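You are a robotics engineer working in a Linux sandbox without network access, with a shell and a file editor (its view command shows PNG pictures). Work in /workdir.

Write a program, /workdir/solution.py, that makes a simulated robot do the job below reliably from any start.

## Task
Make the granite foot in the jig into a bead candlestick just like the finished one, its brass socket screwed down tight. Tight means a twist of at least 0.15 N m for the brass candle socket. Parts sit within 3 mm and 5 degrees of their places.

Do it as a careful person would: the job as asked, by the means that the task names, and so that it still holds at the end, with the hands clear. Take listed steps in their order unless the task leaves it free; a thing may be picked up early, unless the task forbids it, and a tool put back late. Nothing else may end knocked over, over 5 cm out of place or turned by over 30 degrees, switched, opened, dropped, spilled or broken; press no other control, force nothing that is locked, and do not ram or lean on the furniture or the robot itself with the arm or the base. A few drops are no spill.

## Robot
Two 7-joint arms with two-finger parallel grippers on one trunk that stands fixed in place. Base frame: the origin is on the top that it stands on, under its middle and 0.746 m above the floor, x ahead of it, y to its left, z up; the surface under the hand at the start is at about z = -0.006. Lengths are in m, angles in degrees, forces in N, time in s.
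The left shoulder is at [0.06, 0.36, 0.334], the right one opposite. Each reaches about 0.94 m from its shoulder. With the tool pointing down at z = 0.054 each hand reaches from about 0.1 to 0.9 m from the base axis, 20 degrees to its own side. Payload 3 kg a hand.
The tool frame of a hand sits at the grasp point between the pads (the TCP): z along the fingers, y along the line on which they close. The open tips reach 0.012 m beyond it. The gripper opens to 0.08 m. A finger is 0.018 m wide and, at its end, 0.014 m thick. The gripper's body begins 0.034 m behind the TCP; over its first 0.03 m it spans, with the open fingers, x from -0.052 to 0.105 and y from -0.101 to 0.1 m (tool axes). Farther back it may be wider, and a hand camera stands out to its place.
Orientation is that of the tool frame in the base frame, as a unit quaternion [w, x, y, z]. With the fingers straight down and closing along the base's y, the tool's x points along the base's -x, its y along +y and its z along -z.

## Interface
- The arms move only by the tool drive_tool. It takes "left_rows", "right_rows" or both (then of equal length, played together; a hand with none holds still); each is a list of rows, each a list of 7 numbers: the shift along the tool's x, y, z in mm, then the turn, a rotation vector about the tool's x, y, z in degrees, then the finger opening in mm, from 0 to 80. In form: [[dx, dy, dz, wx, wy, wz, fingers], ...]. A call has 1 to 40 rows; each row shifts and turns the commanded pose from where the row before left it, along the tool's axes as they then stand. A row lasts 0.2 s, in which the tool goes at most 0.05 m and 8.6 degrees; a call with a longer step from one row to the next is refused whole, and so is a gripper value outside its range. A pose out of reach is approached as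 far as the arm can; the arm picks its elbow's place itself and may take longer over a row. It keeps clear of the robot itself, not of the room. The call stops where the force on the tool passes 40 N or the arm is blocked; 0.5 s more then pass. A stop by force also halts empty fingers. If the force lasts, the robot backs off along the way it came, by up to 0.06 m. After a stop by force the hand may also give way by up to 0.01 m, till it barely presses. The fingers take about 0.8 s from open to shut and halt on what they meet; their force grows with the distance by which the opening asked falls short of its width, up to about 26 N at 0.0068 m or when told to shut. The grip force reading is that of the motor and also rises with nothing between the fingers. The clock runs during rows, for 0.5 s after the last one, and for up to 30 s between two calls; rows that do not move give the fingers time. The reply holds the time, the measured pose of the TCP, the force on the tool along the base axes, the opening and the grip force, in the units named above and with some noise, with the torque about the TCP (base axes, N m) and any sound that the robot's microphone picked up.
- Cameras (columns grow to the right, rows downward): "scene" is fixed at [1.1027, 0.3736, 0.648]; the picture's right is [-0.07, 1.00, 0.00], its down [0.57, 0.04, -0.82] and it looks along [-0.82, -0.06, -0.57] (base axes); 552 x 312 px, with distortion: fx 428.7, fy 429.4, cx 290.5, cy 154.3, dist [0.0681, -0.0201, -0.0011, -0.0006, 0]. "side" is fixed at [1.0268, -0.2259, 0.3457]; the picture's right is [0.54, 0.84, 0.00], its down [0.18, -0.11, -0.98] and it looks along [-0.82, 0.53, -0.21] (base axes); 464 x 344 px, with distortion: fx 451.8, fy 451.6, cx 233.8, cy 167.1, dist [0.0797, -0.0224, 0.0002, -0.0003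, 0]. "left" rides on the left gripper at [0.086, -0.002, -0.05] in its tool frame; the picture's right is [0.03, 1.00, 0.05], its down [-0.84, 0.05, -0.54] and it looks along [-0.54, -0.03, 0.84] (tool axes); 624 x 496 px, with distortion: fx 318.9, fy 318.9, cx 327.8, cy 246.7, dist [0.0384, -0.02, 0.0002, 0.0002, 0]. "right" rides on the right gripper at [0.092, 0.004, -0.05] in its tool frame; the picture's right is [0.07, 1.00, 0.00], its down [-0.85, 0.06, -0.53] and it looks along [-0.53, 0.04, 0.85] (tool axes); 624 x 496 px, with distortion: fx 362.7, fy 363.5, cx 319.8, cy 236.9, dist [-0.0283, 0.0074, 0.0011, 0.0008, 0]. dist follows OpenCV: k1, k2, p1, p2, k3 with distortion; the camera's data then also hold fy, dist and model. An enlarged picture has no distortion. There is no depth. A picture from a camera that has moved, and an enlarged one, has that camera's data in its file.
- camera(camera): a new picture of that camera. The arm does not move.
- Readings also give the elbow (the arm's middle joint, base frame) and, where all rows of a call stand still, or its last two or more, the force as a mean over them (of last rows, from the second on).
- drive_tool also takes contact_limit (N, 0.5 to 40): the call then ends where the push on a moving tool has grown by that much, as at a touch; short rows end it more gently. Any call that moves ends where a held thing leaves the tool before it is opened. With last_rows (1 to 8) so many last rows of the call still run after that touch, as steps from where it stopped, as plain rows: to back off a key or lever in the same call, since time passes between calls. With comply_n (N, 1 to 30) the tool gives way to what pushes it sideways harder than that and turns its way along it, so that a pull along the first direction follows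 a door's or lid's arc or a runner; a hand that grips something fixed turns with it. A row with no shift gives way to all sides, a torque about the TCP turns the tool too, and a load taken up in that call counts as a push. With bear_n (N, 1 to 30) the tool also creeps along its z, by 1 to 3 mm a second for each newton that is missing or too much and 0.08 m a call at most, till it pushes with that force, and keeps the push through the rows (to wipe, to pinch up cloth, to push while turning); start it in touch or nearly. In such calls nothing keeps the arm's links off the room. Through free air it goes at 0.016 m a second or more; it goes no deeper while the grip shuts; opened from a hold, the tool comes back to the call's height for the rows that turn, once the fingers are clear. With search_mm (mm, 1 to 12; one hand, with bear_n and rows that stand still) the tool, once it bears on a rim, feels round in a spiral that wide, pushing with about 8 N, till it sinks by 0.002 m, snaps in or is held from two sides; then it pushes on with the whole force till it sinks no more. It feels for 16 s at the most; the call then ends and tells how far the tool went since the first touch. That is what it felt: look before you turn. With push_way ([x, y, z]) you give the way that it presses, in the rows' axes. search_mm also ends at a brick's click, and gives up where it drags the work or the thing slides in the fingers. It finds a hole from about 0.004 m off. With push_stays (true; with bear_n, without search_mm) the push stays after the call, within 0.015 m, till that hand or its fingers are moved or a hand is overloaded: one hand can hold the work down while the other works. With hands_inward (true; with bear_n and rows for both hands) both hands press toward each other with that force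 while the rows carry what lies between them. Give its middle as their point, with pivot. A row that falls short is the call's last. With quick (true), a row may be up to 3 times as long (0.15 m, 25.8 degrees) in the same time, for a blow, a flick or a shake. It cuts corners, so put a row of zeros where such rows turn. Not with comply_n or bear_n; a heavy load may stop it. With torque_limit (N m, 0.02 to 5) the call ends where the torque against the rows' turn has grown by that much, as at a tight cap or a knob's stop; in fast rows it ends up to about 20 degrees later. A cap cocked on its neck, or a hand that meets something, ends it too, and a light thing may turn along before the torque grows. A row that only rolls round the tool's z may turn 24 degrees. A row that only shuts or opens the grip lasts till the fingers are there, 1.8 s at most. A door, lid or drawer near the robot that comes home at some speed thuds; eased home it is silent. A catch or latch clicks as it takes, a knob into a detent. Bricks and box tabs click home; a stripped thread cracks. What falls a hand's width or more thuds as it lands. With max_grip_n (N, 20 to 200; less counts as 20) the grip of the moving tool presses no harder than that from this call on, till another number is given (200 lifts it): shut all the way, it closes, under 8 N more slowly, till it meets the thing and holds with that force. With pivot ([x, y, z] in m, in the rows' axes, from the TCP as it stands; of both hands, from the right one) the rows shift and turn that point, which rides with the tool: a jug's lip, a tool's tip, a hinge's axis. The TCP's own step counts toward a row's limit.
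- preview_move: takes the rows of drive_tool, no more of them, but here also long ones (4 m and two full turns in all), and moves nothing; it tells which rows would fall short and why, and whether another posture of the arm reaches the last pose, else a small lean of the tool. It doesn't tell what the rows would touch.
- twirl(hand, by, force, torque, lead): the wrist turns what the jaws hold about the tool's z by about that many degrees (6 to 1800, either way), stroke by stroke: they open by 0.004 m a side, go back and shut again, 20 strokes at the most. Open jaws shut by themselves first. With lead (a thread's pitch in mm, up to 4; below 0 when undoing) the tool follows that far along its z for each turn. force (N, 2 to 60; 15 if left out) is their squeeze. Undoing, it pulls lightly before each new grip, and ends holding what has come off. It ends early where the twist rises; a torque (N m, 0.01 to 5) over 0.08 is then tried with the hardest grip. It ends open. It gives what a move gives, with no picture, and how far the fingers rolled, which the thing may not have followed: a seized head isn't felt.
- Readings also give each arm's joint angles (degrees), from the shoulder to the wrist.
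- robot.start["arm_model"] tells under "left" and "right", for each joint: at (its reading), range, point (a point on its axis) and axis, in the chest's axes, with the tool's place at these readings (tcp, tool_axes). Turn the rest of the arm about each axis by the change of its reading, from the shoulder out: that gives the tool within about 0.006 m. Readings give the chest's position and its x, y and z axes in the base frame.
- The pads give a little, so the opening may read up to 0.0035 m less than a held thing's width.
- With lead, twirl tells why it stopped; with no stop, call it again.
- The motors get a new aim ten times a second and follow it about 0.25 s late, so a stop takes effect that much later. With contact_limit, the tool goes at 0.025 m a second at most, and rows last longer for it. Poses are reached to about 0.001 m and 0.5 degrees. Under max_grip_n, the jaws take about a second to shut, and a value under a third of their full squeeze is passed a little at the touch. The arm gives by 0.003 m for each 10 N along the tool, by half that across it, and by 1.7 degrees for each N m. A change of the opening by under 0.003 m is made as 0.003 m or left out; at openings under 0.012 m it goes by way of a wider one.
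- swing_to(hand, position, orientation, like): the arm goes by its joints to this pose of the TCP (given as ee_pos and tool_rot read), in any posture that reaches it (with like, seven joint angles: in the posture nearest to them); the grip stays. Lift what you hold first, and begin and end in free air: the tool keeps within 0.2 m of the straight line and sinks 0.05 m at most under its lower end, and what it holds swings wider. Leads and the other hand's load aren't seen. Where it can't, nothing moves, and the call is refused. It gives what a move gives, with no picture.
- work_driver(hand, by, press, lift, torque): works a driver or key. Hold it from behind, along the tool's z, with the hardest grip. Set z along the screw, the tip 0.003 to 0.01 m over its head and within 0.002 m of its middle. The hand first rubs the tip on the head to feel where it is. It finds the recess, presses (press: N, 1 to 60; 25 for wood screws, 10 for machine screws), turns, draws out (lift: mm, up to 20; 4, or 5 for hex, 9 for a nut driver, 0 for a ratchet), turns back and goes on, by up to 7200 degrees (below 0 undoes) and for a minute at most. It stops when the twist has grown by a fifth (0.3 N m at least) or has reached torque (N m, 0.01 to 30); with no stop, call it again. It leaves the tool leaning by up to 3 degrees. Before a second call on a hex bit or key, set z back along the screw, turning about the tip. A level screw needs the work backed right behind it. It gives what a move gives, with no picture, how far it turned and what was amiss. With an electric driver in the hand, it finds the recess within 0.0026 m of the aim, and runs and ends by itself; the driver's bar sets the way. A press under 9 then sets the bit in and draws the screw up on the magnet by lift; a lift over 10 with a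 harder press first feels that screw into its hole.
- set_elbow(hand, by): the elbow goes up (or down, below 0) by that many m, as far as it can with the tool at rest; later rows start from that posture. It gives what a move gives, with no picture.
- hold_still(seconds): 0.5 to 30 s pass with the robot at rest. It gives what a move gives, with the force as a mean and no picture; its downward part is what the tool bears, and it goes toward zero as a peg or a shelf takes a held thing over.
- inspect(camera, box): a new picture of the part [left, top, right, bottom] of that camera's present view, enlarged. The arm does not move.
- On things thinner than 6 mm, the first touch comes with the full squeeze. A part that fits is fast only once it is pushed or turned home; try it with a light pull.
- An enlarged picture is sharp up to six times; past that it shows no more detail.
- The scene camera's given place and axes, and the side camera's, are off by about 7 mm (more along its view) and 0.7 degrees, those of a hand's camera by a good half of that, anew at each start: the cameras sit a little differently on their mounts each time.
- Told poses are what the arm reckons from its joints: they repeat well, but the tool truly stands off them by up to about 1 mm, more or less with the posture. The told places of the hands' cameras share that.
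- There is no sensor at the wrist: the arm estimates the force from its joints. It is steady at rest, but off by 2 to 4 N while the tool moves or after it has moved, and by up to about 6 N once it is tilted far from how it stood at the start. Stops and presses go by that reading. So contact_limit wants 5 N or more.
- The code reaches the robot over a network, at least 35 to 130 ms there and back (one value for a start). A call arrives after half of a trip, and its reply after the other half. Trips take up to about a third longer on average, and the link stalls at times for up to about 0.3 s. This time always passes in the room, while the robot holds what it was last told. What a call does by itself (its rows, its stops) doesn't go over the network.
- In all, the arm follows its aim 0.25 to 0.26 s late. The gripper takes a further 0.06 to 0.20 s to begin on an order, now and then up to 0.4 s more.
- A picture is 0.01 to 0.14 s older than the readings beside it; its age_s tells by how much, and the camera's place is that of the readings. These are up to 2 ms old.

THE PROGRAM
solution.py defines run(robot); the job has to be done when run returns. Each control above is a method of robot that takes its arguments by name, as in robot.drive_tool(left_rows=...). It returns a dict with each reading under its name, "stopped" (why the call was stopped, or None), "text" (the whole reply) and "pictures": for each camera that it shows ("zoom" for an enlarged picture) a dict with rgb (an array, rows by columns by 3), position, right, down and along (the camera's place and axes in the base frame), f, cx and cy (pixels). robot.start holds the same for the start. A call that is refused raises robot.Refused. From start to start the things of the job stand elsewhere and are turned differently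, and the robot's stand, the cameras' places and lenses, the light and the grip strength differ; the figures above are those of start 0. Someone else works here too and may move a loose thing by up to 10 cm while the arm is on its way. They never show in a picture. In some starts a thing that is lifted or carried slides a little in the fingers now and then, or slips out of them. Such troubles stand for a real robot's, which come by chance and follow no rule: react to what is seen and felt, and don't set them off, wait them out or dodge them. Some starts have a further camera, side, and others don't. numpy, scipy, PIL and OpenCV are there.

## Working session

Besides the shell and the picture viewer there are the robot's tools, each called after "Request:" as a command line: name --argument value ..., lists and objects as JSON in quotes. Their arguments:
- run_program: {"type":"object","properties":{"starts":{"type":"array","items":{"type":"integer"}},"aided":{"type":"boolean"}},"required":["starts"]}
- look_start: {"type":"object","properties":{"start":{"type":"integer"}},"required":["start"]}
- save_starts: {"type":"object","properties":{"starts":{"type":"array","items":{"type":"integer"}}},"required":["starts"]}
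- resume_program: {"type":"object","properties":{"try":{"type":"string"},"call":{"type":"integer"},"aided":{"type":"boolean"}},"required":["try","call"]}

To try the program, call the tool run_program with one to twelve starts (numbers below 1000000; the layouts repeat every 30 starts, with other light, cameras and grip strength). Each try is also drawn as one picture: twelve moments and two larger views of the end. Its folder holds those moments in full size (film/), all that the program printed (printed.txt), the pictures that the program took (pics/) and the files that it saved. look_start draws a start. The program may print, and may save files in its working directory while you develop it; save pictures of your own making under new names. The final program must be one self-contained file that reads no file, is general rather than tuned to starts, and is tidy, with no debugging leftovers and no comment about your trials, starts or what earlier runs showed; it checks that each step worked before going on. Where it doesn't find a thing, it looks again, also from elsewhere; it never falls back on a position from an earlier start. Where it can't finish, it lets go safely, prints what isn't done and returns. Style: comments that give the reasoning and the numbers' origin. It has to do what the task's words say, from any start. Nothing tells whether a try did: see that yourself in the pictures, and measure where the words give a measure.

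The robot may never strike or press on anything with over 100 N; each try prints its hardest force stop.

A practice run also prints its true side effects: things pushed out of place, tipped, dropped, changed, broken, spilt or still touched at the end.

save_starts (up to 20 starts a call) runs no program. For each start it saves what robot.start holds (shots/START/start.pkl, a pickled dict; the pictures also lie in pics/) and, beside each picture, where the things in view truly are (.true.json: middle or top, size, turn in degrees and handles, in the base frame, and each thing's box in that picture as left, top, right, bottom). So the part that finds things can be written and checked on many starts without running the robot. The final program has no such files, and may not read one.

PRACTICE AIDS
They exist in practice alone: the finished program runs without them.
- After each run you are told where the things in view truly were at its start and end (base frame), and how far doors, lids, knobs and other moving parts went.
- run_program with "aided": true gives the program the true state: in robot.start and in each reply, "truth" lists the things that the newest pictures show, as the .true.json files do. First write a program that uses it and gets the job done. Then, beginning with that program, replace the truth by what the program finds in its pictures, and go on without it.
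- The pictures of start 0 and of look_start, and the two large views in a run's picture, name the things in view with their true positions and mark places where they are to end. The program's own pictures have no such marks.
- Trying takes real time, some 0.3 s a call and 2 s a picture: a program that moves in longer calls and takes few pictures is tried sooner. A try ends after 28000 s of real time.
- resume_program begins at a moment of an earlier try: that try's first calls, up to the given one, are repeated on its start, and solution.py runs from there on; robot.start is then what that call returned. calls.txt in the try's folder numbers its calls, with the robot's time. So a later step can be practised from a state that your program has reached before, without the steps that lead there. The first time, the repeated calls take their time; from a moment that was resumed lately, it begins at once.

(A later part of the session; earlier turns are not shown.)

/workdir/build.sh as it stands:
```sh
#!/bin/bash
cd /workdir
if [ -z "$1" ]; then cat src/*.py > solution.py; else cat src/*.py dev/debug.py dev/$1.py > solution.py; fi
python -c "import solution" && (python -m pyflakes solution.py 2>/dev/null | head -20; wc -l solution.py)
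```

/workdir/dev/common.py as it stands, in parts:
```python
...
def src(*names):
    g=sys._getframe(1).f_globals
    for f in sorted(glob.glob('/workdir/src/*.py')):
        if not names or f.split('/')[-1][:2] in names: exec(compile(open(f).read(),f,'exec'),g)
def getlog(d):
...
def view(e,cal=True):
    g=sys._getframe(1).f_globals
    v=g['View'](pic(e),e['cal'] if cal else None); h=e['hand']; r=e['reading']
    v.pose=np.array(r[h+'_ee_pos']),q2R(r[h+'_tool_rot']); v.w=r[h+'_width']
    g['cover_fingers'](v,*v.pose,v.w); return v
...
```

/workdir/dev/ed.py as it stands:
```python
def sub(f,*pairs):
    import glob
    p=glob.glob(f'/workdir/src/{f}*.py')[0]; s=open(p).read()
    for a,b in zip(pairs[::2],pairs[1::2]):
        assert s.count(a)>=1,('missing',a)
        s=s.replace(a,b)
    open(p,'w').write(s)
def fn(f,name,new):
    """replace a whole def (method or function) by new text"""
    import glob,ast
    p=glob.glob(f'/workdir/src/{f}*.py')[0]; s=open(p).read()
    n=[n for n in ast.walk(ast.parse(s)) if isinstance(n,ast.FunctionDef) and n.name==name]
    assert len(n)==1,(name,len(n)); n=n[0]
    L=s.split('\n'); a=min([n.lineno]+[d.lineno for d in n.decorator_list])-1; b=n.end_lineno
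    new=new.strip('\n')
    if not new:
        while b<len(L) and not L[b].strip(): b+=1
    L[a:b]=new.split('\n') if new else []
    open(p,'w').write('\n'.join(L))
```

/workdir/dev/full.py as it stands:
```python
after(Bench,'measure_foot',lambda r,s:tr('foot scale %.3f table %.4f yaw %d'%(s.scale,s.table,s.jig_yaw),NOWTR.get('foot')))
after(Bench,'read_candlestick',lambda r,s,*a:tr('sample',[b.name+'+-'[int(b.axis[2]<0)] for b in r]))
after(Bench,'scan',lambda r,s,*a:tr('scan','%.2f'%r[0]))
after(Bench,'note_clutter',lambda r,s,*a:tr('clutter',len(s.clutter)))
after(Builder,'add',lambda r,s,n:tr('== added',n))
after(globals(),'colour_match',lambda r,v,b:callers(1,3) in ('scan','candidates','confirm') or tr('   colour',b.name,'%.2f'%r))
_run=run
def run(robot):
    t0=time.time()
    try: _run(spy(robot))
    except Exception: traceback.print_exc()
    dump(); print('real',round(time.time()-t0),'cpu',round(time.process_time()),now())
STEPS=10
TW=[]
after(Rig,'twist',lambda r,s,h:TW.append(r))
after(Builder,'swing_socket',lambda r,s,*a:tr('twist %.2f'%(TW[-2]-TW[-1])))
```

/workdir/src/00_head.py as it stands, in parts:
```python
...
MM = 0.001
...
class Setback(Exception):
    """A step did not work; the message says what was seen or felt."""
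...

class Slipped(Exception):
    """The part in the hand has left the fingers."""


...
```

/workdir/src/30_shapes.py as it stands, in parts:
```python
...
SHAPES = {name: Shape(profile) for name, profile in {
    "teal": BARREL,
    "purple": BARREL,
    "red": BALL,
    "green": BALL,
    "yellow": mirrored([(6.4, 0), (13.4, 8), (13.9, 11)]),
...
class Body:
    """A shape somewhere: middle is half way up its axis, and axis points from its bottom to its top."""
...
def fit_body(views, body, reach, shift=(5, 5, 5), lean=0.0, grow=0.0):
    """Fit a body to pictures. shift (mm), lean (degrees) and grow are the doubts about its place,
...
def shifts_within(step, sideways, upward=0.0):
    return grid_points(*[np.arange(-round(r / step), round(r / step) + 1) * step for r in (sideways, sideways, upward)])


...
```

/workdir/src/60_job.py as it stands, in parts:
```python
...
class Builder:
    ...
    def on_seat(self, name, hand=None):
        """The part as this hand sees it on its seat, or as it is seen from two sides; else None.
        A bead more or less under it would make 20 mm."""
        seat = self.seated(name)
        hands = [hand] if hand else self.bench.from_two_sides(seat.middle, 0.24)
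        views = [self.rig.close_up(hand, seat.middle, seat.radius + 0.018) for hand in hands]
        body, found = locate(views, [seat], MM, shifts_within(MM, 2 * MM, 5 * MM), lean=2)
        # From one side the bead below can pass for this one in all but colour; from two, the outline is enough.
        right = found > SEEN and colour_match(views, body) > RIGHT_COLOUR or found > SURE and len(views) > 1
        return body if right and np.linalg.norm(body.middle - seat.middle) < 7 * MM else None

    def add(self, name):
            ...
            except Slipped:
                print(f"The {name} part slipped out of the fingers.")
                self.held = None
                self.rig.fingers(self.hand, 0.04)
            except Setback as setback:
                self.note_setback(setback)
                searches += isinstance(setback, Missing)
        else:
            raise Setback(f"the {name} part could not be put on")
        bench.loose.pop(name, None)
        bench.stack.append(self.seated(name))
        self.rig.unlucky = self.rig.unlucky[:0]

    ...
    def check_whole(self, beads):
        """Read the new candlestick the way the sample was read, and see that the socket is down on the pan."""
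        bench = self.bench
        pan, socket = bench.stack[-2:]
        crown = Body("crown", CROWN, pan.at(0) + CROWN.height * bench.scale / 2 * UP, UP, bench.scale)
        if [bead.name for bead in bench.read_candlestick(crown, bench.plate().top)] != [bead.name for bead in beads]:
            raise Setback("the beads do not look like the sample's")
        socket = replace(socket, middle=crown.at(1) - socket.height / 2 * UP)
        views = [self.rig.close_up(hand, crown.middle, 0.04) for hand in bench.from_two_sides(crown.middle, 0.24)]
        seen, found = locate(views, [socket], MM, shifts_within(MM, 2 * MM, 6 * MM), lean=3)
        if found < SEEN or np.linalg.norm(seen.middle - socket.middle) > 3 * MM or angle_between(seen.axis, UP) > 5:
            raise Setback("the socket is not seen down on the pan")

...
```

View /workdir/view/log.png

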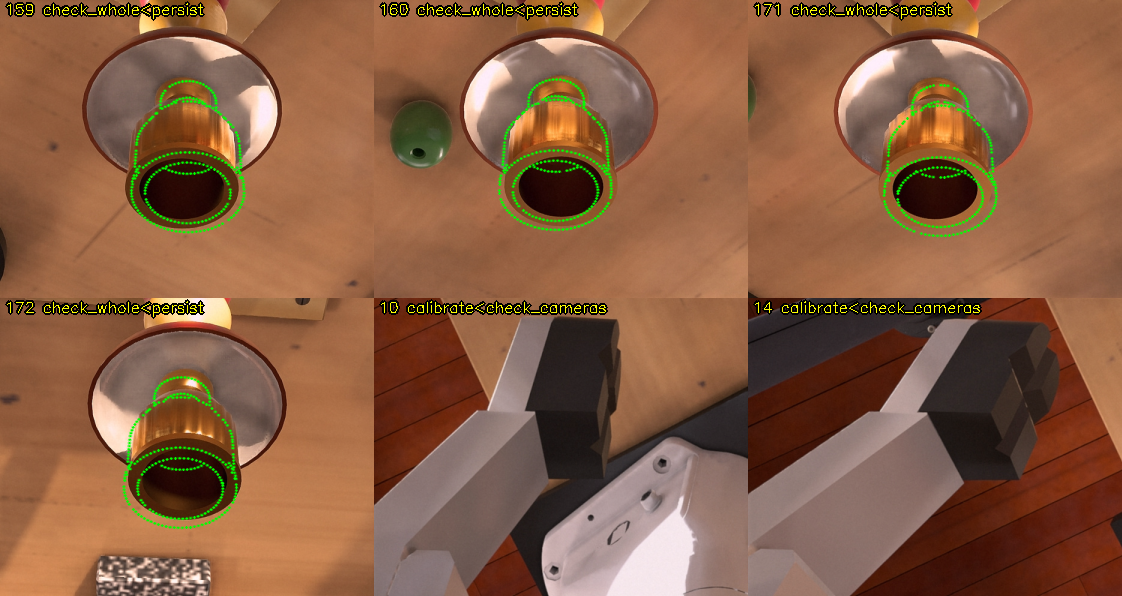

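```bash
cd /workdir/dev && cat > t.py <<'E'
from common import *
src()
cv2.setNumThreads(1)
np.set_printoptions(suppress=True,legacy='1.25',linewidth=200)
A=[]
for r in sorted(glob.glob('/workdir/runs/032*')+glob.glob('/workdir/runs/029*')+glob.glob('/workdir/runs/025*')):
    r=r.split('/')[-1]
    try: D=getlog(r)
    except Exception: continue
    L=D['log'];F=D['fits']; T=L[-1]['truth']; f=T['foot']; sc=f['size'][2]/.1573
    l=[l for l in open(f'/workdir/runs/{r}/trace.txt') if 'foot scale' in l][0].split(); est=float(l[3])
    hands=''.join(e['hand'][0] for e in L if e['tag'].startswith('measure_foot'))[::3]
    S={}; H={}
    for i,e in enumerate(L):
        fs=[f for f in F if f[0]==[i]]
        if not fs: continue
        f=max(fs,key=lambda f:f[-1])
        if f[-1]<.5 or f[1] in('cream','socket'): continue
        if e['tag'].startswith(('confirm<best','confirm<scan')) and f[1] not in S:
            b,_=fit_body([view(e)],Body(f[1],SHAPES[f[1]],*f[3:6]),MM,shift=(5,5,0),lean=3,grow=0.03); S[f[1]]=b.scale
    A.append((est-sc,np.median(list(S.values()))-sc,hands[0]==hands[1]))
    print(r[:3]+r[9:],hands,'%.1f %.1f(%.1f)'%(100*A[-1][0],100*A[-1][1],100*np.std(list(S.values()))),end='; ')
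A=np.array(A,float); print('\n',A.mean(0)*100,A.std(0)*100,A[A[:,2]>0].std(0)*100,A[A[:,2]==0].std(0)*100,(A[:,:2].mean(1)).std()*100)
E
python t.py
```

```text
02530 lr 0.3 0.8(1.4); 02531 lr 0.0 1.1(0.7); 02533 rr 0.1 0.9(0.1); 02535 rr -0.1 0.1(1.5); 02536 ll -0.8 -1.0(1.3); 02538 rr 0.3 0.5(1.4); 02540 rl 0.4 1.0(1.0); 02542 rr 0.6 0.9(1.3); 02543 rr 0.3 0.8(1.5); 02544 rr -0.3 0.2(1.8); 02555 ll 0.5 0.6(1.3); 02930 lr 0.1 0.3(1.4); 02931 rl 0.2 0.9(0.6); 02937 rr -0.2 0.7(0.9); 02945 ll 0.4 1.0(0.8); 02946 rr -0.1 0.4(1.4); 02949 rr 0.1 0.4(0.7); 02952 rr 0.1 1.0(0.3); 02953 ll 0.8 0.7(1.4); 02954 rr -0.1 -0.2(1.1); 02955 ll 0.6 0.3(1.3); 02956 rr 0.1 -0.5(1.7); 02957 rr -1.0 -0.6(0.8); 03246 rr -0.1 0.4(1.3); 03253 ll 1.0 0.7(1.4); 03257 rr -0.6 0.0(0.7); 03258 rr -0.7 0.5(0.9); 03261 rl -0.1 0.8(1.2); 03269 rr -0.5 -0.5(1.7); 03271 rr 0.2 0.6(0.5); 03272 rr 0.5 1.3(0.7); 03273 ll 0.2 1.2(0.7); 03277 ll -0.7 0.3(0.7); 03280 rl -1.4 -0.0(1.4); 03285 rr 0.1 0.4(0.5); 
 [ 0.01563346  0.45362136 80.        ] [ 0.50953717  0.53064339 40.        ] [0.49445516 0.5491176  0.        ] [0.56179027 0.36899751 0.        ] 0.46894452620873184
```

```bash
cd /workdir/dev && cat > e.py <<'E'
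from ed import *
sub('60','shifts_within(MM, 2 * MM, 5 * MM), lean=2)','shifts_within(MM, 2 * MM, 5 * MM), lean=2, grow=0.01)',
'shifts_within(MM, 2 * MM, 6 * MM), lean=3)','shifts_within(MM, 2 * MM, 6 * MM), lean=3, grow=0.02)',
'raise Setback(f"the {name} part could not be put on")','raise GivenUp(f"the {name} part could not be put on")')
sub('00','''class Slipped(Exception):''','''class GivenUp(Exception):
    """A step has failed too often to be tried again."""


class Slipped(Exception):''')
E
PYTHONPATH=. python e.py; sed -i 's/^STEPS=10/STEPS=12/' full.py; cd .. && ./build.sh full && python -c "import solution" && rm -rf runs/00[3-9]_* runs/01[0-9]_* && df -h /workdir | tail -1
```

```text
Traceback (most recent call last):
  File "<string>", line 1, in <module>
    import solution
  File "/workdir/solution.py", line 2207, in <module>
    after(Bench,'note_clutter',lambda r,s,*a:tr('clutter',len(s.clutter)))
    ~~~~~^^^^^^^^^^^^^^^^^^^^^^^^^^^^^^^^^^^^^^^^^^^^^^^^^^^^^^^^^^^^^^^^^
  File "/workdir/solution.py", line 2162, in after
    old=getattr(owner,name) if isinstance(owner,type) else owner[name]
        ~~~~~~~^^^^^^^^^^^^
AttributeError: type object 'Bench' has no attribute 'note_clutter'
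```

Request:
run_program --starts '[71,72,73,80,85,86,87,88,89,90,91,92]' --aided true

```text
start 71: the program crashed; ended at 0 s after 0 calls; force stops 0; side effects: none; picture: runs/033_start71/film.png
truly, at the start (base frame, m): teal clay bead middle [0.089, -0.067, 0.006], turned 65.0 degrees; cream clay bead middle [0.061, 0.064, 0.003], turned -180.0 degrees; red clay bead middle [0.04, -0.088, 0.008], turned 62.0 degrees; yellow clay bead middle [0.361, -0.195, 0.004], turned -118.0 degrees; blue clay bead middle [0.215, 0.095, 0.004], turned 171.0 degrees; enamel drip pan middle [0.251, 0.234, -0.001], turned -153.0 degrees; brass candle socket middle [0.446, 0.039, 0.007], turned -125.0 degrees; finished candlestick middle [0.543, 0.061, 0.089], turned -79.0 degrees; sample sign middle [0.395, 0.247, 0.013], turned -61.0 degrees
truly, at the end (base frame, m): teal clay bead middle [0.089, -0.067, 0.006], turned 65.0 degrees; cream clay bead middle [0.061, 0.064, 0.003], turned -180.0 degrees; red clay bead middle [0.04, -0.088, 0.008], turned 62.0 degrees; yellow clay bead middle [0.361, -0.195, 0.004], turned -118.0 degrees; blue clay bead middle [0.215, 0.095, 0.004], turned 171.0 degrees; enamel drip pan middle [0.251, 0.234, -0.001], turned -153.0 degrees; brass candle socket middle [0.446, 0.039, 0.007], turned -125.0 degrees; finished candlestick middle [0.543, 0.061, 0.089], turned -79.0 degrees; sample sign middle [0.395, 0.247, 0.013], turned -61.0 degrees
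Traceback (most recent call last):
  File "solution.py", line 2207, in <module>
    after(Bench,'note_clutter',lambda r,s,*a:tr('clutter',len(s.clutter)))
    ~~~~~^^^^^^^^^^^^^^^^^^^^^^^^^^^^^^^^^^^^^^^^^^^^^^^^^^^^^^^^^^^^^^^^^
  File "solution.py", line 2162, in after
    old=getattr(owner,name) if isinstance(owner,type) else owner[name]
        ~~~~~~~^^^^^^^^^^^^
AttributeError: type object 'Bench' has no attribute 'note_clutter'

start 72: the program crashed; ended at 0 s after 0 calls; force stops 0; side effects: none; picture: runs/033_start72/film.png
truly, at the start (base frame, m): teal clay bead middle [0.341, 0.046, 0.007], turned -133.0 degrees; cream clay bead middle [0.202, 0.344, 0.004], turned 139.0 degrees; red clay bead middle [0.312, 0.238, 0.009], turned -95.0 degrees; yellow clay bead middle [0.325, 0.379, 0.005], turned 146.0 degrees; blue clay bead middle [0.252, 0.015, 0.005], turned -168.0 degrees; enamel drip pan middle [0.482, 0.29, 0.0], turned -2.0 degrees; brass candle socket middle [0.352, 0.139, 0.009], turned 47.0 degrees; purple clay bead middle [0.442, 0.404, 0.007], turned -100.0 degrees; finished candlestick middle [0.468, 0.04, 0.094], turned -109.0 degrees; green clay bead middle [0.267, 0.338, 0.009], turned -107.0 degrees; sample sign middle [0.534, 0.234, 0.012], turned -150.0 degrees; granite foot middle [0.193, 0.175, 0.082], turned -134.0 degrees
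truly, at the end (base frame, m): teal clay bead middle [0.341, 0.046, 0.007], turned -133.0 degrees; cream clay bead middle [0.202, 0.344, 0.004], turned 139.0 degrees; red clay bead middle [0.312, 0.238, 0.009], turned -95.0 degrees; yellow clay bead middle [0.325, 0.379, 0.005], turned 146.0 degrees; blue clay bead middle [0.252, 0.015, 0.005], turned -168.0 degrees; enamel drip pan middle [0.482, 0.29, 0.0], turned -2.0 degrees; brass candle socket middle [0.352, 0.139, 0.009], turned 47.0 degrees; purple clay bead middle [0.442, 0.404, 0.007], turned -100.0 degrees; finished candlestick middle [0.468, 0.04, 0.094], turned -109.0 degrees; green clay bead middle [0.267, 0.338, 0.009], turned -107.0 degrees; sample sign middle [0.534, 0.234, 0.012], turned -150.0 degrees; granite foot middle [0.193, 0.175, 0.082], turned -134.0 degrees
Traceback (most recent call last):
  File "solution.py", line 2207, in <module>
    after(Bench,'note_clutter',lambda r,s,*a:tr('clutter',len(s.clutter)))
    ~~~~~^^^^^^^^^^^^^^^^^^^^^^^^^^^^^^^^^^^^^^^^^^^^^^^^^^^^^^^^^^^^^^^^^
  File "solution.py", line 2162, in after
    old=getattr(owner,name) if isinstance(owner,type) else owner[name]
        ~~~~~~~^^^^^^^^^^^^
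AttributeError: type object 'Bench' has no attribute 'note_clutter'

start 73: the program crashed; ended at 0 s after 0 calls; force stops 0; side effects: none; picture: runs/033_start73/film.png
truly, at the start (base frame, m): teal clay bead middle [0.202, 0.092, 0.011], turned -74.0 degrees; cream clay bead middle [0.128, -0.123, 0.008], turned -26.0 degrees; red clay bead middle [0.392, 0.088, 0.012], turned 13.0 degrees; yellow clay bead middle [0.082, 0.068, 0.009], turned -143.0 degrees; blue clay bead middle [0.082, 0.158, 0.009], turned -18.0 degrees; enamel drip pan middle [0.188, -0.276, 0.004], turned -72.0 degrees; brass candle socket middle [0.241, -0.138, 0.012], turned -133.0 degrees; purple clay bead middle [0.374, -0.253, 0.011], turned -166.0 degrees; green clay bead middle [0.338, -0.093, 0.012], turned 178.0 degrees
truly, at the end (base frame, m): teal clay bead middle [0.202, 0.092, 0.011], turned -74.0 degrees; cream clay bead middle [0.128, -0.123, 0.008], turned -26.0 degrees; red clay bead middle [0.392, 0.088, 0.012], turned 13.0 degrees; yellow clay bead middle [0.082, 0.068, 0.009], turned -143.0 degrees; blue clay bead middle [0.082, 0.158, 0.009], turned -18.0 degrees; enamel drip pan middle [0.188, -0.276, 0.004], turned -72.0 degrees; brass candle socket middle [0.241, -0.138, 0.012], turned -133.0 degrees; purple clay bead middle [0.374, -0.253, 0.011], turned -166.0 degrees; green clay bead middle [0.338, -0.093, 0.012], turned 178.0 degrees
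Traceback (most recent call last):
  File "solution.py", line 2207, in <module>
    after(Bench,'note_clutter',lambda r,s,*a:tr('clutter',len(s.clutter)))
    ~~~~~^^^^^^^^^^^^^^^^^^^^^^^^^^^^^^^^^^^^^^^^^^^^^^^^^^^^^^^^^^^^^^^^^
  File "solution.py", line 2162, in after
    old=getattr(owner,name) if isinstance(owner,type) else owner[name]
        ~~~~~~~^^^^^^^^^^^^
AttributeError: type object 'Bench' has no attribute 'note_clutter'

start 80: the program crashed; ended at 0 s after 0 calls; force stops 0; side effects: none; picture: runs/033_start80/film.png
truly, at the start (base frame, m): teal clay bead middle [0.368, 0.123, 0.004], turned 103.0 degrees; cream clay bead middle [0.328, -0.12, 0.001], turned -61.0 degrees; red clay bead middle [0.201, -0.161, 0.006], turned -37.0 degrees; yellow clay bead middle [0.403, 0.057, 0.002], turned 47.0 degrees; blue clay bead middle [0.282, 0.206, 0.002], turned 173.0 degrees; enamel drip pan middle [0.428, -0.033, -0.003], turned 124.0 degrees; brass candle socket middle [0.478, -0.154, 0.006], turned -135.0 degrees; sample sign middle [0.549, 0.155, 0.01], turned -26.0 degrees; finished candlestick middle [0.561, -0.022, 0.078], turned -90.0 degrees; purple clay bead middle [0.301, 0.29, 0.004], turned -64.0 degrees; green clay bead middle [0.267, 0.14, 0.006], turned -141.0 degrees; swift leaflet middle [0.562, 0.634, 0.128], turned 174.0 degrees; granite foot middle [0.281, -0.013, 0.077], turned -92.0 degrees
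truly, at the end (base frame, m): teal clay bead middle [0.368, 0.123, 0.004], turned 103.0 degrees; cream clay bead middle [0.328, -0.12, 0.001], turned -61.0 degrees; red clay bead middle [0.201, -0.161, 0.006], turned -37.0 degrees; yellow clay bead middle [0.403, 0.057, 0.002], turned 47.0 degrees; blue clay bead middle [0.282, 0.206, 0.002], turned 173.0 degrees; enamel drip pan middle [0.428, -0.033, -0.003], turned 124.0 degrees; brass candle socket middle [0.478, -0.154, 0.006], turned -135.0 degrees; sample sign middle [0.549, 0.155, 0.01], turned -26.0 degrees; finished candlestick middle [0.561, -0.022, 0.078], turned -90.0 degrees; purple clay bead middle [0.301, 0.29, 0.004], turned -64.0 degrees; green clay bead middle [0.267, 0.14, 0.006], turned -141.0 degrees; swift leaflet middle [0.562, 0.634, 0.128], turned 174.0 degrees; granite foot middle [0.281, -0.013, 0.077], turned -92.0 degrees
Traceback (most recent call last):
  File "solution.py", line 2207, in <module>
    after(Bench,'note_clutter',lambda r,s,*a:tr('clutter',len(s.clutter)))
    ~~~~~^^^^^^^^^^^^^^^^^^^^^^^^^^^^^^^^^^^^^^^^^^^^^^^^^^^^^^^^^^^^^^^^^
  File "solution.py", line 2162, in after
    old=getattr(owner,name) if isinstance(owner,type) else owner[name]
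        ~~~~~~~^^^^^^^^^^^^
AttributeError: type object 'Bench' has no attribute 'note_clutter'

start 85: the program crashed; ended at 0 s after 0 calls; force stops 0; side effects: none; picture: runs/033_start85/film.png
truly, at the start (base frame, m): teal clay bead middle [0.345, -0.012, 0.01], turned -130.0 degrees; cream clay bead middle [0.075, -0.202, 0.007], turned 3.0 degrees; red clay bead middle [0.272, 0.184, 0.012], turned 179.0 degrees; yellow clay bead middle [0.054, -0.064, 0.008], turned 119.0 degrees; blue clay bead middle [0.286, 0.114, 0.008], turned -159.0 degrees; enamel drip pan middle [0.269, -0.195, 0.002], turned -71.0 degrees; brass candle socket middle [0.164, -0.243, 0.012], turned 137.0 degrees; letter e block middle [0.628, 0.324, 0.007], turned 52.0 degrees; letter y block middle [0.564, 0.363, 0.007], turned 59.0 degrees; letter d block middle [0.704, 0.321, 0.008], turned 88.0 degrees; letter h block middle [0.63, 0.434, 0.007], turned 56.0 degrees; letter o block middle [0.523, 0.43, 0.007], turned 50.0 degrees; letter s block middle [0.571, 0.479, 0.009], turned 44.0 degrees; letter a block middle [0.687, 0.472, 0.008], turned 55.0 degrees; letter d block middle [0.62, 0.55, 0.008], turned -102.0 degrees; letter d block middle [0.531, 0.555, 0.008], turned 58.0 degrees
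truly, at the end (base frame, m): teal clay bead middle [0.345, -0.012, 0.01], turned -130.0 degrees; cream clay bead middle [0.075, -0.202, 0.007], turned 3.0 degrees; red clay bead middle [0.272, 0.184, 0.012], turned 179.0 degrees; yellow clay bead middle [0.054, -0.064, 0.008], turned 119.0 degrees; blue clay bead middle [0.286, 0.114, 0.008], turned -159.0 degrees; enamel drip pan middle [0.269, -0.195, 0.002], turned -71.0 degrees; brass candle socket middle [0.164, -0.243, 0.012], turned 137.0 degrees; letter e block middle [0.628, 0.324, 0.007], turned 52.0 degrees; letter y block middle [0.564, 0.363, 0.007], turned 59.0 degrees; letter d block middle [0.704, 0.321, 0.008], turned 88.0 degrees; letter h block middle [0.63, 0.434, 0.007], turned 56.0 degrees; letter o block middle [0.523, 0.43, 0.007], turned 50.0 degrees; letter s block middle [0.571, 0.479, 0.009], turned 44.0 degrees; letter a block middle [0.687, 0.472, 0.008], turned 55.0 degrees; letter d block middle [0.62, 0.55, 0.008], turned -102.0 degrees; letter d block middle [0.531, 0.555, 0.008], turned 58.0 degrees
Traceback (most recent call last):
  File "solution.py", line 2207, in <module>
    after(Bench,'note_clutter',lambda r,s,*a:tr('clutter',len(s.clutter)))
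    ~~~~~^^^^^^^^^^^^^^^^^^^^^^^^^^^^^^^^^^^^^^^^^^^^^^^^^^^^^^^^^^^^^^^^^
  File "solution.py", line 2162, in after
    old=getattr(owner,name) if isinstance(owner,type) else owner[name]
        ~~~~~~~^^^^^^^^^^^^
AttributeError: type object 'Bench' has no attribute 'note_clutter'

start 86: the program crashed; ended at 0 s after 0 calls; force stops 0; side effects: none; picture: runs/033_start86/film.png
truly, at the start (base frame, m): teal clay bead middle [0.126, -0.032, 0.003], turned -39.0 degrees; cream clay bead middle [0.343, -0.124, 0.0], turned -27.0 degrees; red clay bead middle [0.362, -0.196, 0.004], turned 113.0 degrees; yellow clay bead middle [0.3, 0.16, 0.001], turned 142.0 degrees; blue clay bead middle [0.339, 0.117, 0.001], turned 145.0 degrees; enamel drip pan middle [0.086, 0.107, -0.005], turned -152.0 degrees; brass candle socket middle [0.156, -0.117, 0.004], turned 60.0 degrees; finished candlestick middle [0.428, -0.009, 0.081], turned -97.0 degrees; sample sign middle [0.544, 0.224, 0.009], turned -45.0 degrees; letter o block middle [0.375, -0.571, 0.001], turned -82.0 degrees; letter y block middle [0.299, -0.562, 0.001], turned -91.0 degrees; green clay bead middle [0.249, 0.135, 0.004], turned -45.0 degrees; letter d block middle [0.473, -0.633, 0.002], turned -76.0 degrees; granite foot middle [0.281, -0.007, 0.076], turned -91.0 degrees; letter e block middle [0.21, -0.537, 0.001], turned -63.0 degrees; letter h block middle [0.315, -0.632, 0.001], turned -76.0 degrees
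truly, at the end (base frame, m): teal clay bead middle [0.126, -0.032, 0.003], turned -39.0 degrees; cream clay bead middle [0.343, -0.124, 0.0], turned -27.0 degrees; red clay bead middle [0.362, -0.196, 0.004], turned 113.0 degrees; yellow clay bead middle [0.3, 0.16, 0.001], turned 142.0 degrees; blue clay bead middle [0.339, 0.117, 0.001], turned 145.0 degrees; enamel drip pan middle [0.086, 0.107, -0.005], turned -152.0 degrees; brass candle socket middle [0.156, -0.117, 0.004], turned 60.0 degrees; finished candlestick middle [0.428, -0.009, 0.081], turned -97.0 degrees; sample sign middle [0.544, 0.224, 0.009], turned -45.0 degrees; letter o block middle [0.375, -0.571, 0.001], turned -82.0 degrees; letter y block middle [0.299, -0.562, 0.001], turned -91.0 degrees; green clay bead middle [0.249, 0.135, 0.004], turned -45.0 degrees; letter d block middle [0.473, -0.633, 0.002], turned -76.0 degrees; granite foot middle [0.281, -0.007, 0.076], turned -91.0 degrees; letter e block middle [0.21, -0.537, 0.001], turned -63.0 degrees; letter h block middle [0.315, -0.632, 0.001], turned -76.0 degrees
Traceback (most recent call last):
  File "solution.py", line 2207, in <module>
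    after(Bench,'note_clutter',lambda r,s,*a:tr('clutter',len(s.clutter)))
    ~~~~~^^^^^^^^^^^^^^^^^^^^^^^^^^^^^^^^^^^^^^^^^^^^^^^^^^^^^^^^^^^^^^^^^
  File "solution.py", line 2162, in after
    old=getattr(owner,name) if isinstance(owner,type) else owner[name]
        ~~~~~~~^^^^^^^^^^^^
AttributeError: type object 'Bench' has no attribute 'note_clutter'

start 87: the program crashed; ended at 0 s after 0 calls; force stops 0; side effects: none; picture: runs/033_start87/film.png
truly, at the start (base frame, m): teal clay bead middle [0.448, -0.07, 0.012], turned -125.0 degrees; cream clay bead middle [0.106, -0.232, 0.009], turned -37.0 degrees; red clay bead middle [0.242, -0.252, 0.014], turned 179.0 degrees; yellow clay bead middle [0.19, -0.268, 0.01], turned -19.0 degrees; blue clay bead middle [0.557, -0.192, 0.01], turned 153.0 degrees; enamel drip pan middle [0.466, -0.374, 0.005], turned -162.0 degrees; brass candle socket middle [0.26, -0.105, 0.014], turned -28.0 degrees; finished candlestick middle [0.251, -0.433, 0.098], turned 161.0 degrees; sample sign middle [0.449, -0.522, 0.018], turned 113.0 degrees; granite foot middle [0.358, -0.179, 0.083], turned 142.0 degrees; green clay bead middle [0.484, -0.284, 0.014], turned 162.0 degrees; purple clay bead middle [0.629, -0.304, 0.012], turned 113.0 degrees
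truly, at the end (base frame, m): teal clay bead middle [0.448, -0.07, 0.012], turned -125.0 degrees; cream clay bead middle [0.106, -0.232, 0.009], turned -37.0 degrees; red clay bead middle [0.242, -0.252, 0.014], turned 179.0 degrees; yellow clay bead middle [0.19, -0.268, 0.01], turned -19.0 degrees; blue clay bead middle [0.557, -0.192, 0.01], turned 153.0 degrees; enamel drip pan middle [0.466, -0.374, 0.005], turned -162.0 degrees; brass candle socket middle [0.26, -0.105, 0.014], turned -28.0 degrees; finished candlestick middle [0.251, -0.433, 0.098], turned 161.0 degrees; sample sign middle [0.449, -0.522, 0.018], turned 113.0 degrees; granite foot middle [0.358, -0.179, 0.083], turned 142.0 degrees; green clay bead middle [0.484, -0.284, 0.014], turned 162.0 degrees; purple clay bead middle [0.629, -0.304, 0.012], turned 113.0 degrees
Traceback (most recent call last):
  File "solution.py", line 2207, in <module>
    after(Bench,'note_clutter',lambda r,s,*a:tr('clutter',len(s.clutter)))
    ~~~~~^^^^^^^^^^^^^^^^^^^^^^^^^^^^^^^^^^^^^^^^^^^^^^^^^^^^^^^^^^^^^^^^^
  File "solution.py", line 2162, in after
    old=getattr(owner,name) if isinstance(owner,type) else owner[name]
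        ~~~~~~~^^^^^^^^^^^^
AttributeError: type object 'Bench' has no attribute 'note_clutter'

start 88: the program crashed; ended at 0 s after 0 calls; force stops 0; side effects: none; picture: runs/033_start88/film.png
truly, at the start (base frame, m): teal clay bead middle [0.662, -0.22, 0.003], turned -86.0 degrees; cream clay bead middle [0.23, -0.224, 0.0], turned 73.0 degrees; red clay bead middle [0.451, -0.103, 0.005], turned -113.0 degrees; yellow clay bead middle [0.344, -0.167, 0.001], turned -78.0 degrees; blue clay bead middle [0.279, -0.322, 0.001], turned 32.0 degrees; enamel drip pan middle [0.502, -0.42, -0.004], turned -151.0 degrees; brass candle socket middle [0.574, -0.064, 0.004], turned -148.0 degrees; finished candlestick middle [0.232, -0.438, 0.09], turned 151.0 degrees; granite foot middle [0.424, -0.243, 0.075], turned 140.0 degrees; green clay bead middle [0.583, -0.33, 0.005], turned 172.0 degrees; sample sign middle [0.457, -0.624, 0.008], turned 139.0 degrees; purple clay bead middle [0.639, -0.395, 0.003], turned 104.0 degrees
truly, at the end (base frame, m): teal clay bead middle [0.662, -0.22, 0.003], turned -86.0 degrees; cream clay bead middle [0.23, -0.224, 0.0], turned 73.0 degrees; red clay bead middle [0.451, -0.103, 0.005], turned -113.0 degrees; yellow clay bead middle [0.344, -0.167, 0.001], turned -78.0 degrees; blue clay bead middle [0.279, -0.322, 0.001], turned 32.0 degrees; enamel drip pan middle [0.502, -0.42, -0.004], turned -151.0 degrees; brass candle socket middle [0.574, -0.064, 0.004], turned -148.0 degrees; finished candlestick middle [0.232, -0.438, 0.09], turned 151.0 degrees; granite foot middle [0.424, -0.243, 0.075], turned 140.0 degrees; green clay bead middle [0.583, -0.33, 0.005], turned 172.0 degrees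; sample sign middle [0.457, -0.624, 0.008], turned 139.0 degrees; purple clay bead middle [0.639, -0.395, 0.003], turned 104.0 degrees
Traceback (most recent call last):
  File "solution.py", line 2207, in <module>
    after(Bench,'note_clutter',lambda r,s,*a:tr('clutter',len(s.clutter)))
    ~~~~~^^^^^^^^^^^^^^^^^^^^^^^^^^^^^^^^^^^^^^^^^^^^^^^^^^^^^^^^^^^^^^^^^
  File "solution.py", line 2162, in after
    old=getattr(owner,name) if isinstance(owner,type) else owner[name]
        ~~~~~~~^^^^^^^^^^^^
AttributeError: type object 'Bench' has no attribute 'note_clutter'

start 89: the program crashed; ended at 0 s after 0 calls; force stops 0; side effects: none; picture: runs/033_start89/film.png
truly, at the start (base frame, m): teal clay bead middle [0.438, 0.063, 0.005], turned -47.0 degrees; cream clay bead middle [0.124, -0.002, 0.003], turned 90.0 degrees; red clay bead middle [0.154, 0.221, 0.007], turned 134.0 degrees; yellow clay bead middle [0.286, 0.191, 0.003], turned 72.0 degrees; blue clay bead middle [0.404, 0.023, 0.003], turned 75.0 degrees; enamel drip pan middle [0.338, -0.157, -0.002], turned 19.0 degrees; brass candle socket middle [0.143, -0.129, 0.007], turned 169.0 degrees; letter y block middle [0.674, 0.393, 0.004], turned 62.0 degrees; letter o block middle [0.593, 0.479, 0.005], turned 47.0 degrees; letter e block middle [0.752, 0.352, 0.004], turned 31.0 degrees
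truly, at the end (base frame, m): teal clay bead middle [0.438, 0.063, 0.005], turned -47.0 degrees; cream clay bead middle [0.124, -0.002, 0.003], turned 90.0 degrees; red clay bead middle [0.154, 0.221, 0.007], turned 134.0 degrees; yellow clay bead middle [0.286, 0.191, 0.003], turned 72.0 degrees; blue clay bead middle [0.404, 0.023, 0.003], turned 75.0 degrees; enamel drip pan middle [0.338, -0.157, -0.002], turned 19.0 degrees; brass candle socket middle [0.143, -0.129, 0.007], turned 169.0 degrees; letter y block middle [0.674, 0.393, 0.004], turned 62.0 degrees; letter o block middle [0.593, 0.479, 0.005], turned 47.0 degrees; letter e block middle [0.752, 0.352, 0.004], turned 31.0 degrees
Traceback (most recent call last):
  File "solution.py", line 2207, in <module>
    after(Bench,'note_clutter',lambda r,s,*a:tr('clutter',len(s.clutter)))
    ~~~~~^^^^^^^^^^^^^^^^^^^^^^^^^^^^^^^^^^^^^^^^^^^^^^^^^^^^^^^^^^^^^^^^^
  File "solution.py", line 2162, in after
    old=getattr(owner,name) if isinstance(owner,type) else owner[name]
        ~~~~~~~^^^^^^^^^^^^
AttributeError: type object 'Bench' has no attribute 'note_clutter'

start 90: the program crashed; ended at 0 s after 0 calls; force stops 0; side effects: none; picture: runs/033_start90/film.png
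truly, at the start (base frame, m): teal clay bead middle [0.192, 0.188, 0.008], turned 170.0 degrees; cream clay bead middle [0.317, 0.585, 0.004], turned 0.0 degrees; red clay bead middle [0.42, 0.464, 0.009], turned 79.0 degrees; yellow clay bead middle [0.409, 0.684, 0.006], turned 34.0 degrees; blue clay bead middle [0.455, 0.231, 0.006], turned 123.0 degrees; enamel drip pan middle [0.39, 0.615, 0.0], turned 54.0 degrees; brass candle socket middle [0.376, 0.386, 0.009], turned 82.0 degrees; granite foot middle [0.29, 0.421, 0.082], turned -91.0 degrees; finished candlestick middle [0.55, 0.485, 0.085], turned -102.0 degrees; green clay bead middle [0.22, 0.556, 0.009], turned -110.0 degrees; purple clay bead middle [0.253, 0.708, 0.008], turned -86.0 degrees; sample sign middle [0.559, 0.644, 0.015], turned -76.0 degrees; letter o block middle [0.383, -0.135, 0.006], turned -86.0 degrees
truly, at the end (base frame, m): teal clay bead middle [0.192, 0.188, 0.008], turned 170.0 degrees; cream clay bead middle [0.317, 0.585, 0.004], turned 0.0 degrees; red clay bead middle [0.42, 0.464, 0.009], turned 79.0 degrees; yellow clay bead middle [0.409, 0.684, 0.006], turned 34.0 degrees; blue clay bead middle [0.455, 0.231, 0.006], turned 123.0 degrees; enamel drip pan middle [0.39, 0.615, 0.0], turned 54.0 degrees; brass candle socket middle [0.376, 0.386, 0.009], turned 82.0 degrees; granite foot middle [0.29, 0.421, 0.082], turned -91.0 degrees; finished candlestick middle [0.55, 0.485, 0.085], turned -102.0 degrees; green clay bead middle [0.22, 0.556, 0.009], turned -110.0 degrees; purple clay bead middle [0.253, 0.708, 0.008], turned -86.0 degrees; sample sign middle [0.559, 0.644, 0.015], turned -76.0 degrees; letter o block middle [0.383, -0.135, 0.006], turned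 -86.0 degrees
Traceback (most recent call last):
  File "solution.py", line 2207, in <module>
    after(Bench,'note_clutter',lambda r,s,*a:tr('clutter',len(s.clutter)))
    ~~~~~^^^^^^^^^^^^^^^^^^^^^^^^^^^^^^^^^^^^^^^^^^^^^^^^^^^^^^^^^^^^^^^^^
  File "solution.py", line 2162, in after
    old=getattr(owner,name) if isinstance(owner,type) else owner[name]
        ~~~~~~~^^^^^^^^^^^^
AttributeError: type object 'Bench' has no attribute 'note_clutter'

start 91: the program crashed; ended at 0 s after 0 calls; force stops 0; side effects: none; picture: runs/033_start91/film.png
truly, at the start (base frame, m): teal clay bead middle [0.391, 0.459, 0.007], turned -63.0 degrees; cream clay bead middle [0.493, 0.277, 0.004], turned 41.0 degrees; red clay bead middle [0.372, 0.29, 0.008], turned 174.0 degrees; yellow clay bead middle [0.342, 0.749, 0.005], turned -111.0 degrees; blue clay bead middle [0.299, 0.208, 0.005], turned 7.0 degrees; enamel drip pan middle [0.426, 0.592, 0.0], turned -23.0 degrees; brass candle socket middle [0.197, 0.288, 0.008], turned -73.0 degrees; finished candlestick middle [0.585, 0.478, 0.081], turned -68.0 degrees; sample sign middle [0.515, 0.658, 0.014], turned -128.0 degrees; letter o block middle [0.403, -0.139, 0.016], turned -78.0 degrees; granite foot middle [0.268, 0.405, 0.078], turned -92.0 degrees; letter s block middle [0.362, -0.23, 0.017], turned -97.0 degrees
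truly, at the end (base frame, m): teal clay bead middle [0.391, 0.459, 0.007], turned -63.0 degrees; cream clay bead middle [0.493, 0.277, 0.004], turned 41.0 degrees; red clay bead middle [0.372, 0.29, 0.008], turned 174.0 degrees; yellow clay bead middle [0.342, 0.749, 0.005], turned -111.0 degrees; blue clay bead middle [0.299, 0.208, 0.005], turned 7.0 degrees; enamel drip pan middle [0.426, 0.592, 0.0], turned -23.0 degrees; brass candle socket middle [0.197, 0.288, 0.008], turned -73.0 degrees; finished candlestick middle [0.585, 0.478, 0.081], turned -68.0 degrees; sample sign middle [0.515, 0.658, 0.014], turned -128.0 degrees; letter o block middle [0.403, -0.139, 0.016], turned -78.0 degrees; granite foot middle [0.268, 0.405, 0.078], turned -92.0 degrees; letter s block middle [0.362, -0.23, 0.017], turned -97.0 degrees
Traceback (most recent call last):
  File "solution.py", line 2207, in <module>
    after(Bench,'note_clutter',lambda r,s,*a:tr('clutter',len(s.clutter)))
    ~~~~~^^^^^^^^^^^^^^^^^^^^^^^^^^^^^^^^^^^^^^^^^^^^^^^^^^^^^^^^^^^^^^^^^
  File "solution.py", line 2162, in after
    old=getattr(owner,name) if isinstance(owner,type) else owner[name]
        ~~~~~~~^^^^^^^^^^^^
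AttributeError: type object 'Bench' has no attribute 'note_clutter'

start 92: the program crashed; ended at 0 s after 0 calls; force stops 0; side effects: none; picture: runs/033_start92/film.png
truly, at the start (base frame, m): teal clay bead middle [0.12, -0.167, 0.013], turned 72.0 degrees; cream clay bead middle [0.111, 0.001, 0.01], turned -92.0 degrees; red clay bead middle [0.123, -0.056, 0.015], turned 139.0 degrees; yellow clay bead middle [0.327, -0.139, 0.011], turned 143.0 degrees; blue clay bead middle [0.155, 0.147, 0.011], turned -7.0 degrees; enamel drip pan middle [0.378, 0.129, 0.005], turned 158.0 degrees; brass candle socket middle [0.209, -0.098, 0.015], turned 51.0 degrees; green clay bead middle [0.411, -0.01, 0.015], turned 139.0 degrees; swift leaflet middle [0.505, -0.595, 0.122], turned 50.0 degrees; purple clay bead middle [0.423, -0.12, 0.013], turned -165.0 degrees; sample sign middle [0.224, -0.366, 0.019], turned 132.0 degrees
truly, at the end (base frame, m): teal clay bead middle [0.12, -0.167, 0.013], turned 72.0 degrees; cream clay bead middle [0.111, 0.001, 0.01], turned -92.0 degrees; red clay bead middle [0.123, -0.056, 0.015], turned 139.0 degrees; yellow clay bead middle [0.327, -0.139, 0.011], turned 143.0 degrees; blue clay bead middle [0.155, 0.147, 0.011], turned -7.0 degrees; enamel drip pan middle [0.378, 0.129, 0.005], turned 158.0 degrees; brass candle socket middle [0.209, -0.098, 0.015], turned 51.0 degrees; green clay bead middle [0.411, -0.01, 0.015], turned 139.0 degrees; swift leaflet middle [0.505, -0.595, 0.122], turned 50.0 degrees; purple clay bead middle [0.423, -0.12, 0.013], turned -165.0 degrees; sample sign middle [0.224, -0.366, 0.019], turned 132.0 degrees
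Traceback (most recent call last):
  File "solution.py", line 2207, in <module>
    after(Bench,'note_clutter',lambda r,s,*a:tr('clutter',len(s.clutter)))
    ~~~~~^^^^^^^^^^^^^^^^^^^^^^^^^^^^^^^^^^^^^^^^^^^^^^^^^^^^^^^^^^^^^^^^^
  File "solution.py", line 2162, in after
    old=getattr(owner,name) if isinstance(owner,type) else owner[name]
        ~~~~~~~^^^^^^^^^^^^
AttributeError: type object 'Bench' has no attribute 'note_clutter'
```

```bash
cd /workdir && cat build.sh; grep -n "clutter" dev/debug.py dev/full.py | cut -c1-120; ls -la dev/debug.py; grep -n "def clutter_in\|wide_clutter" src/*.py | cut -c1-100
```

```text
#!/bin/bash
cd /workdir
if [ -z "$1" ]; then cat src/*.py > solution.py; else cat src/*.py dev/debug.py dev/$1.py > solution.py; fi
python -c "import solution" && (python -m pyflakes solution.py 2>/dev/null | head -20; wc -l solution.py)
dev/full.py:4:after(Bench,'note_clutter',lambda r,s,*a:tr('clutter',len(s.clutter)))
-rw-r--r-- 1 agent agent 4604 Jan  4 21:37 dev/debug.py
src/50_bench.py:33:        self.wide_clutter = None    # and all round the jig
src/50_bench.py:267:        if self.wide_clutter is None:
src/50_bench.py:268:            self.wide_clutter = self.clutter_in(views, self.middle, 0.4)
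src/50_bench.py:345:    def clutter_in(self, views, middle, reach):
src/60_job.py:186:                      + [apart(spots, ball) - 0.03 for ball in bench.wide_clutter]
src/60_job.py:204:        room = bench.room(self.hand, tool_with(held), held.name, bench.wide_clutte
```

```bash
cd /workdir && sed -i "s/^after(Bench,'note_clutter'.*/after(Bench,'clutter_in',lambda r,s,*a:tr('clutter',len(r)))/" dev/full.py && rm -rf runs/033_* && ./build.sh full; df -h /workdir | tail -1
```

```text
2219 solution.py
/dev/vda        252G  9.7G   72G  12% /
```

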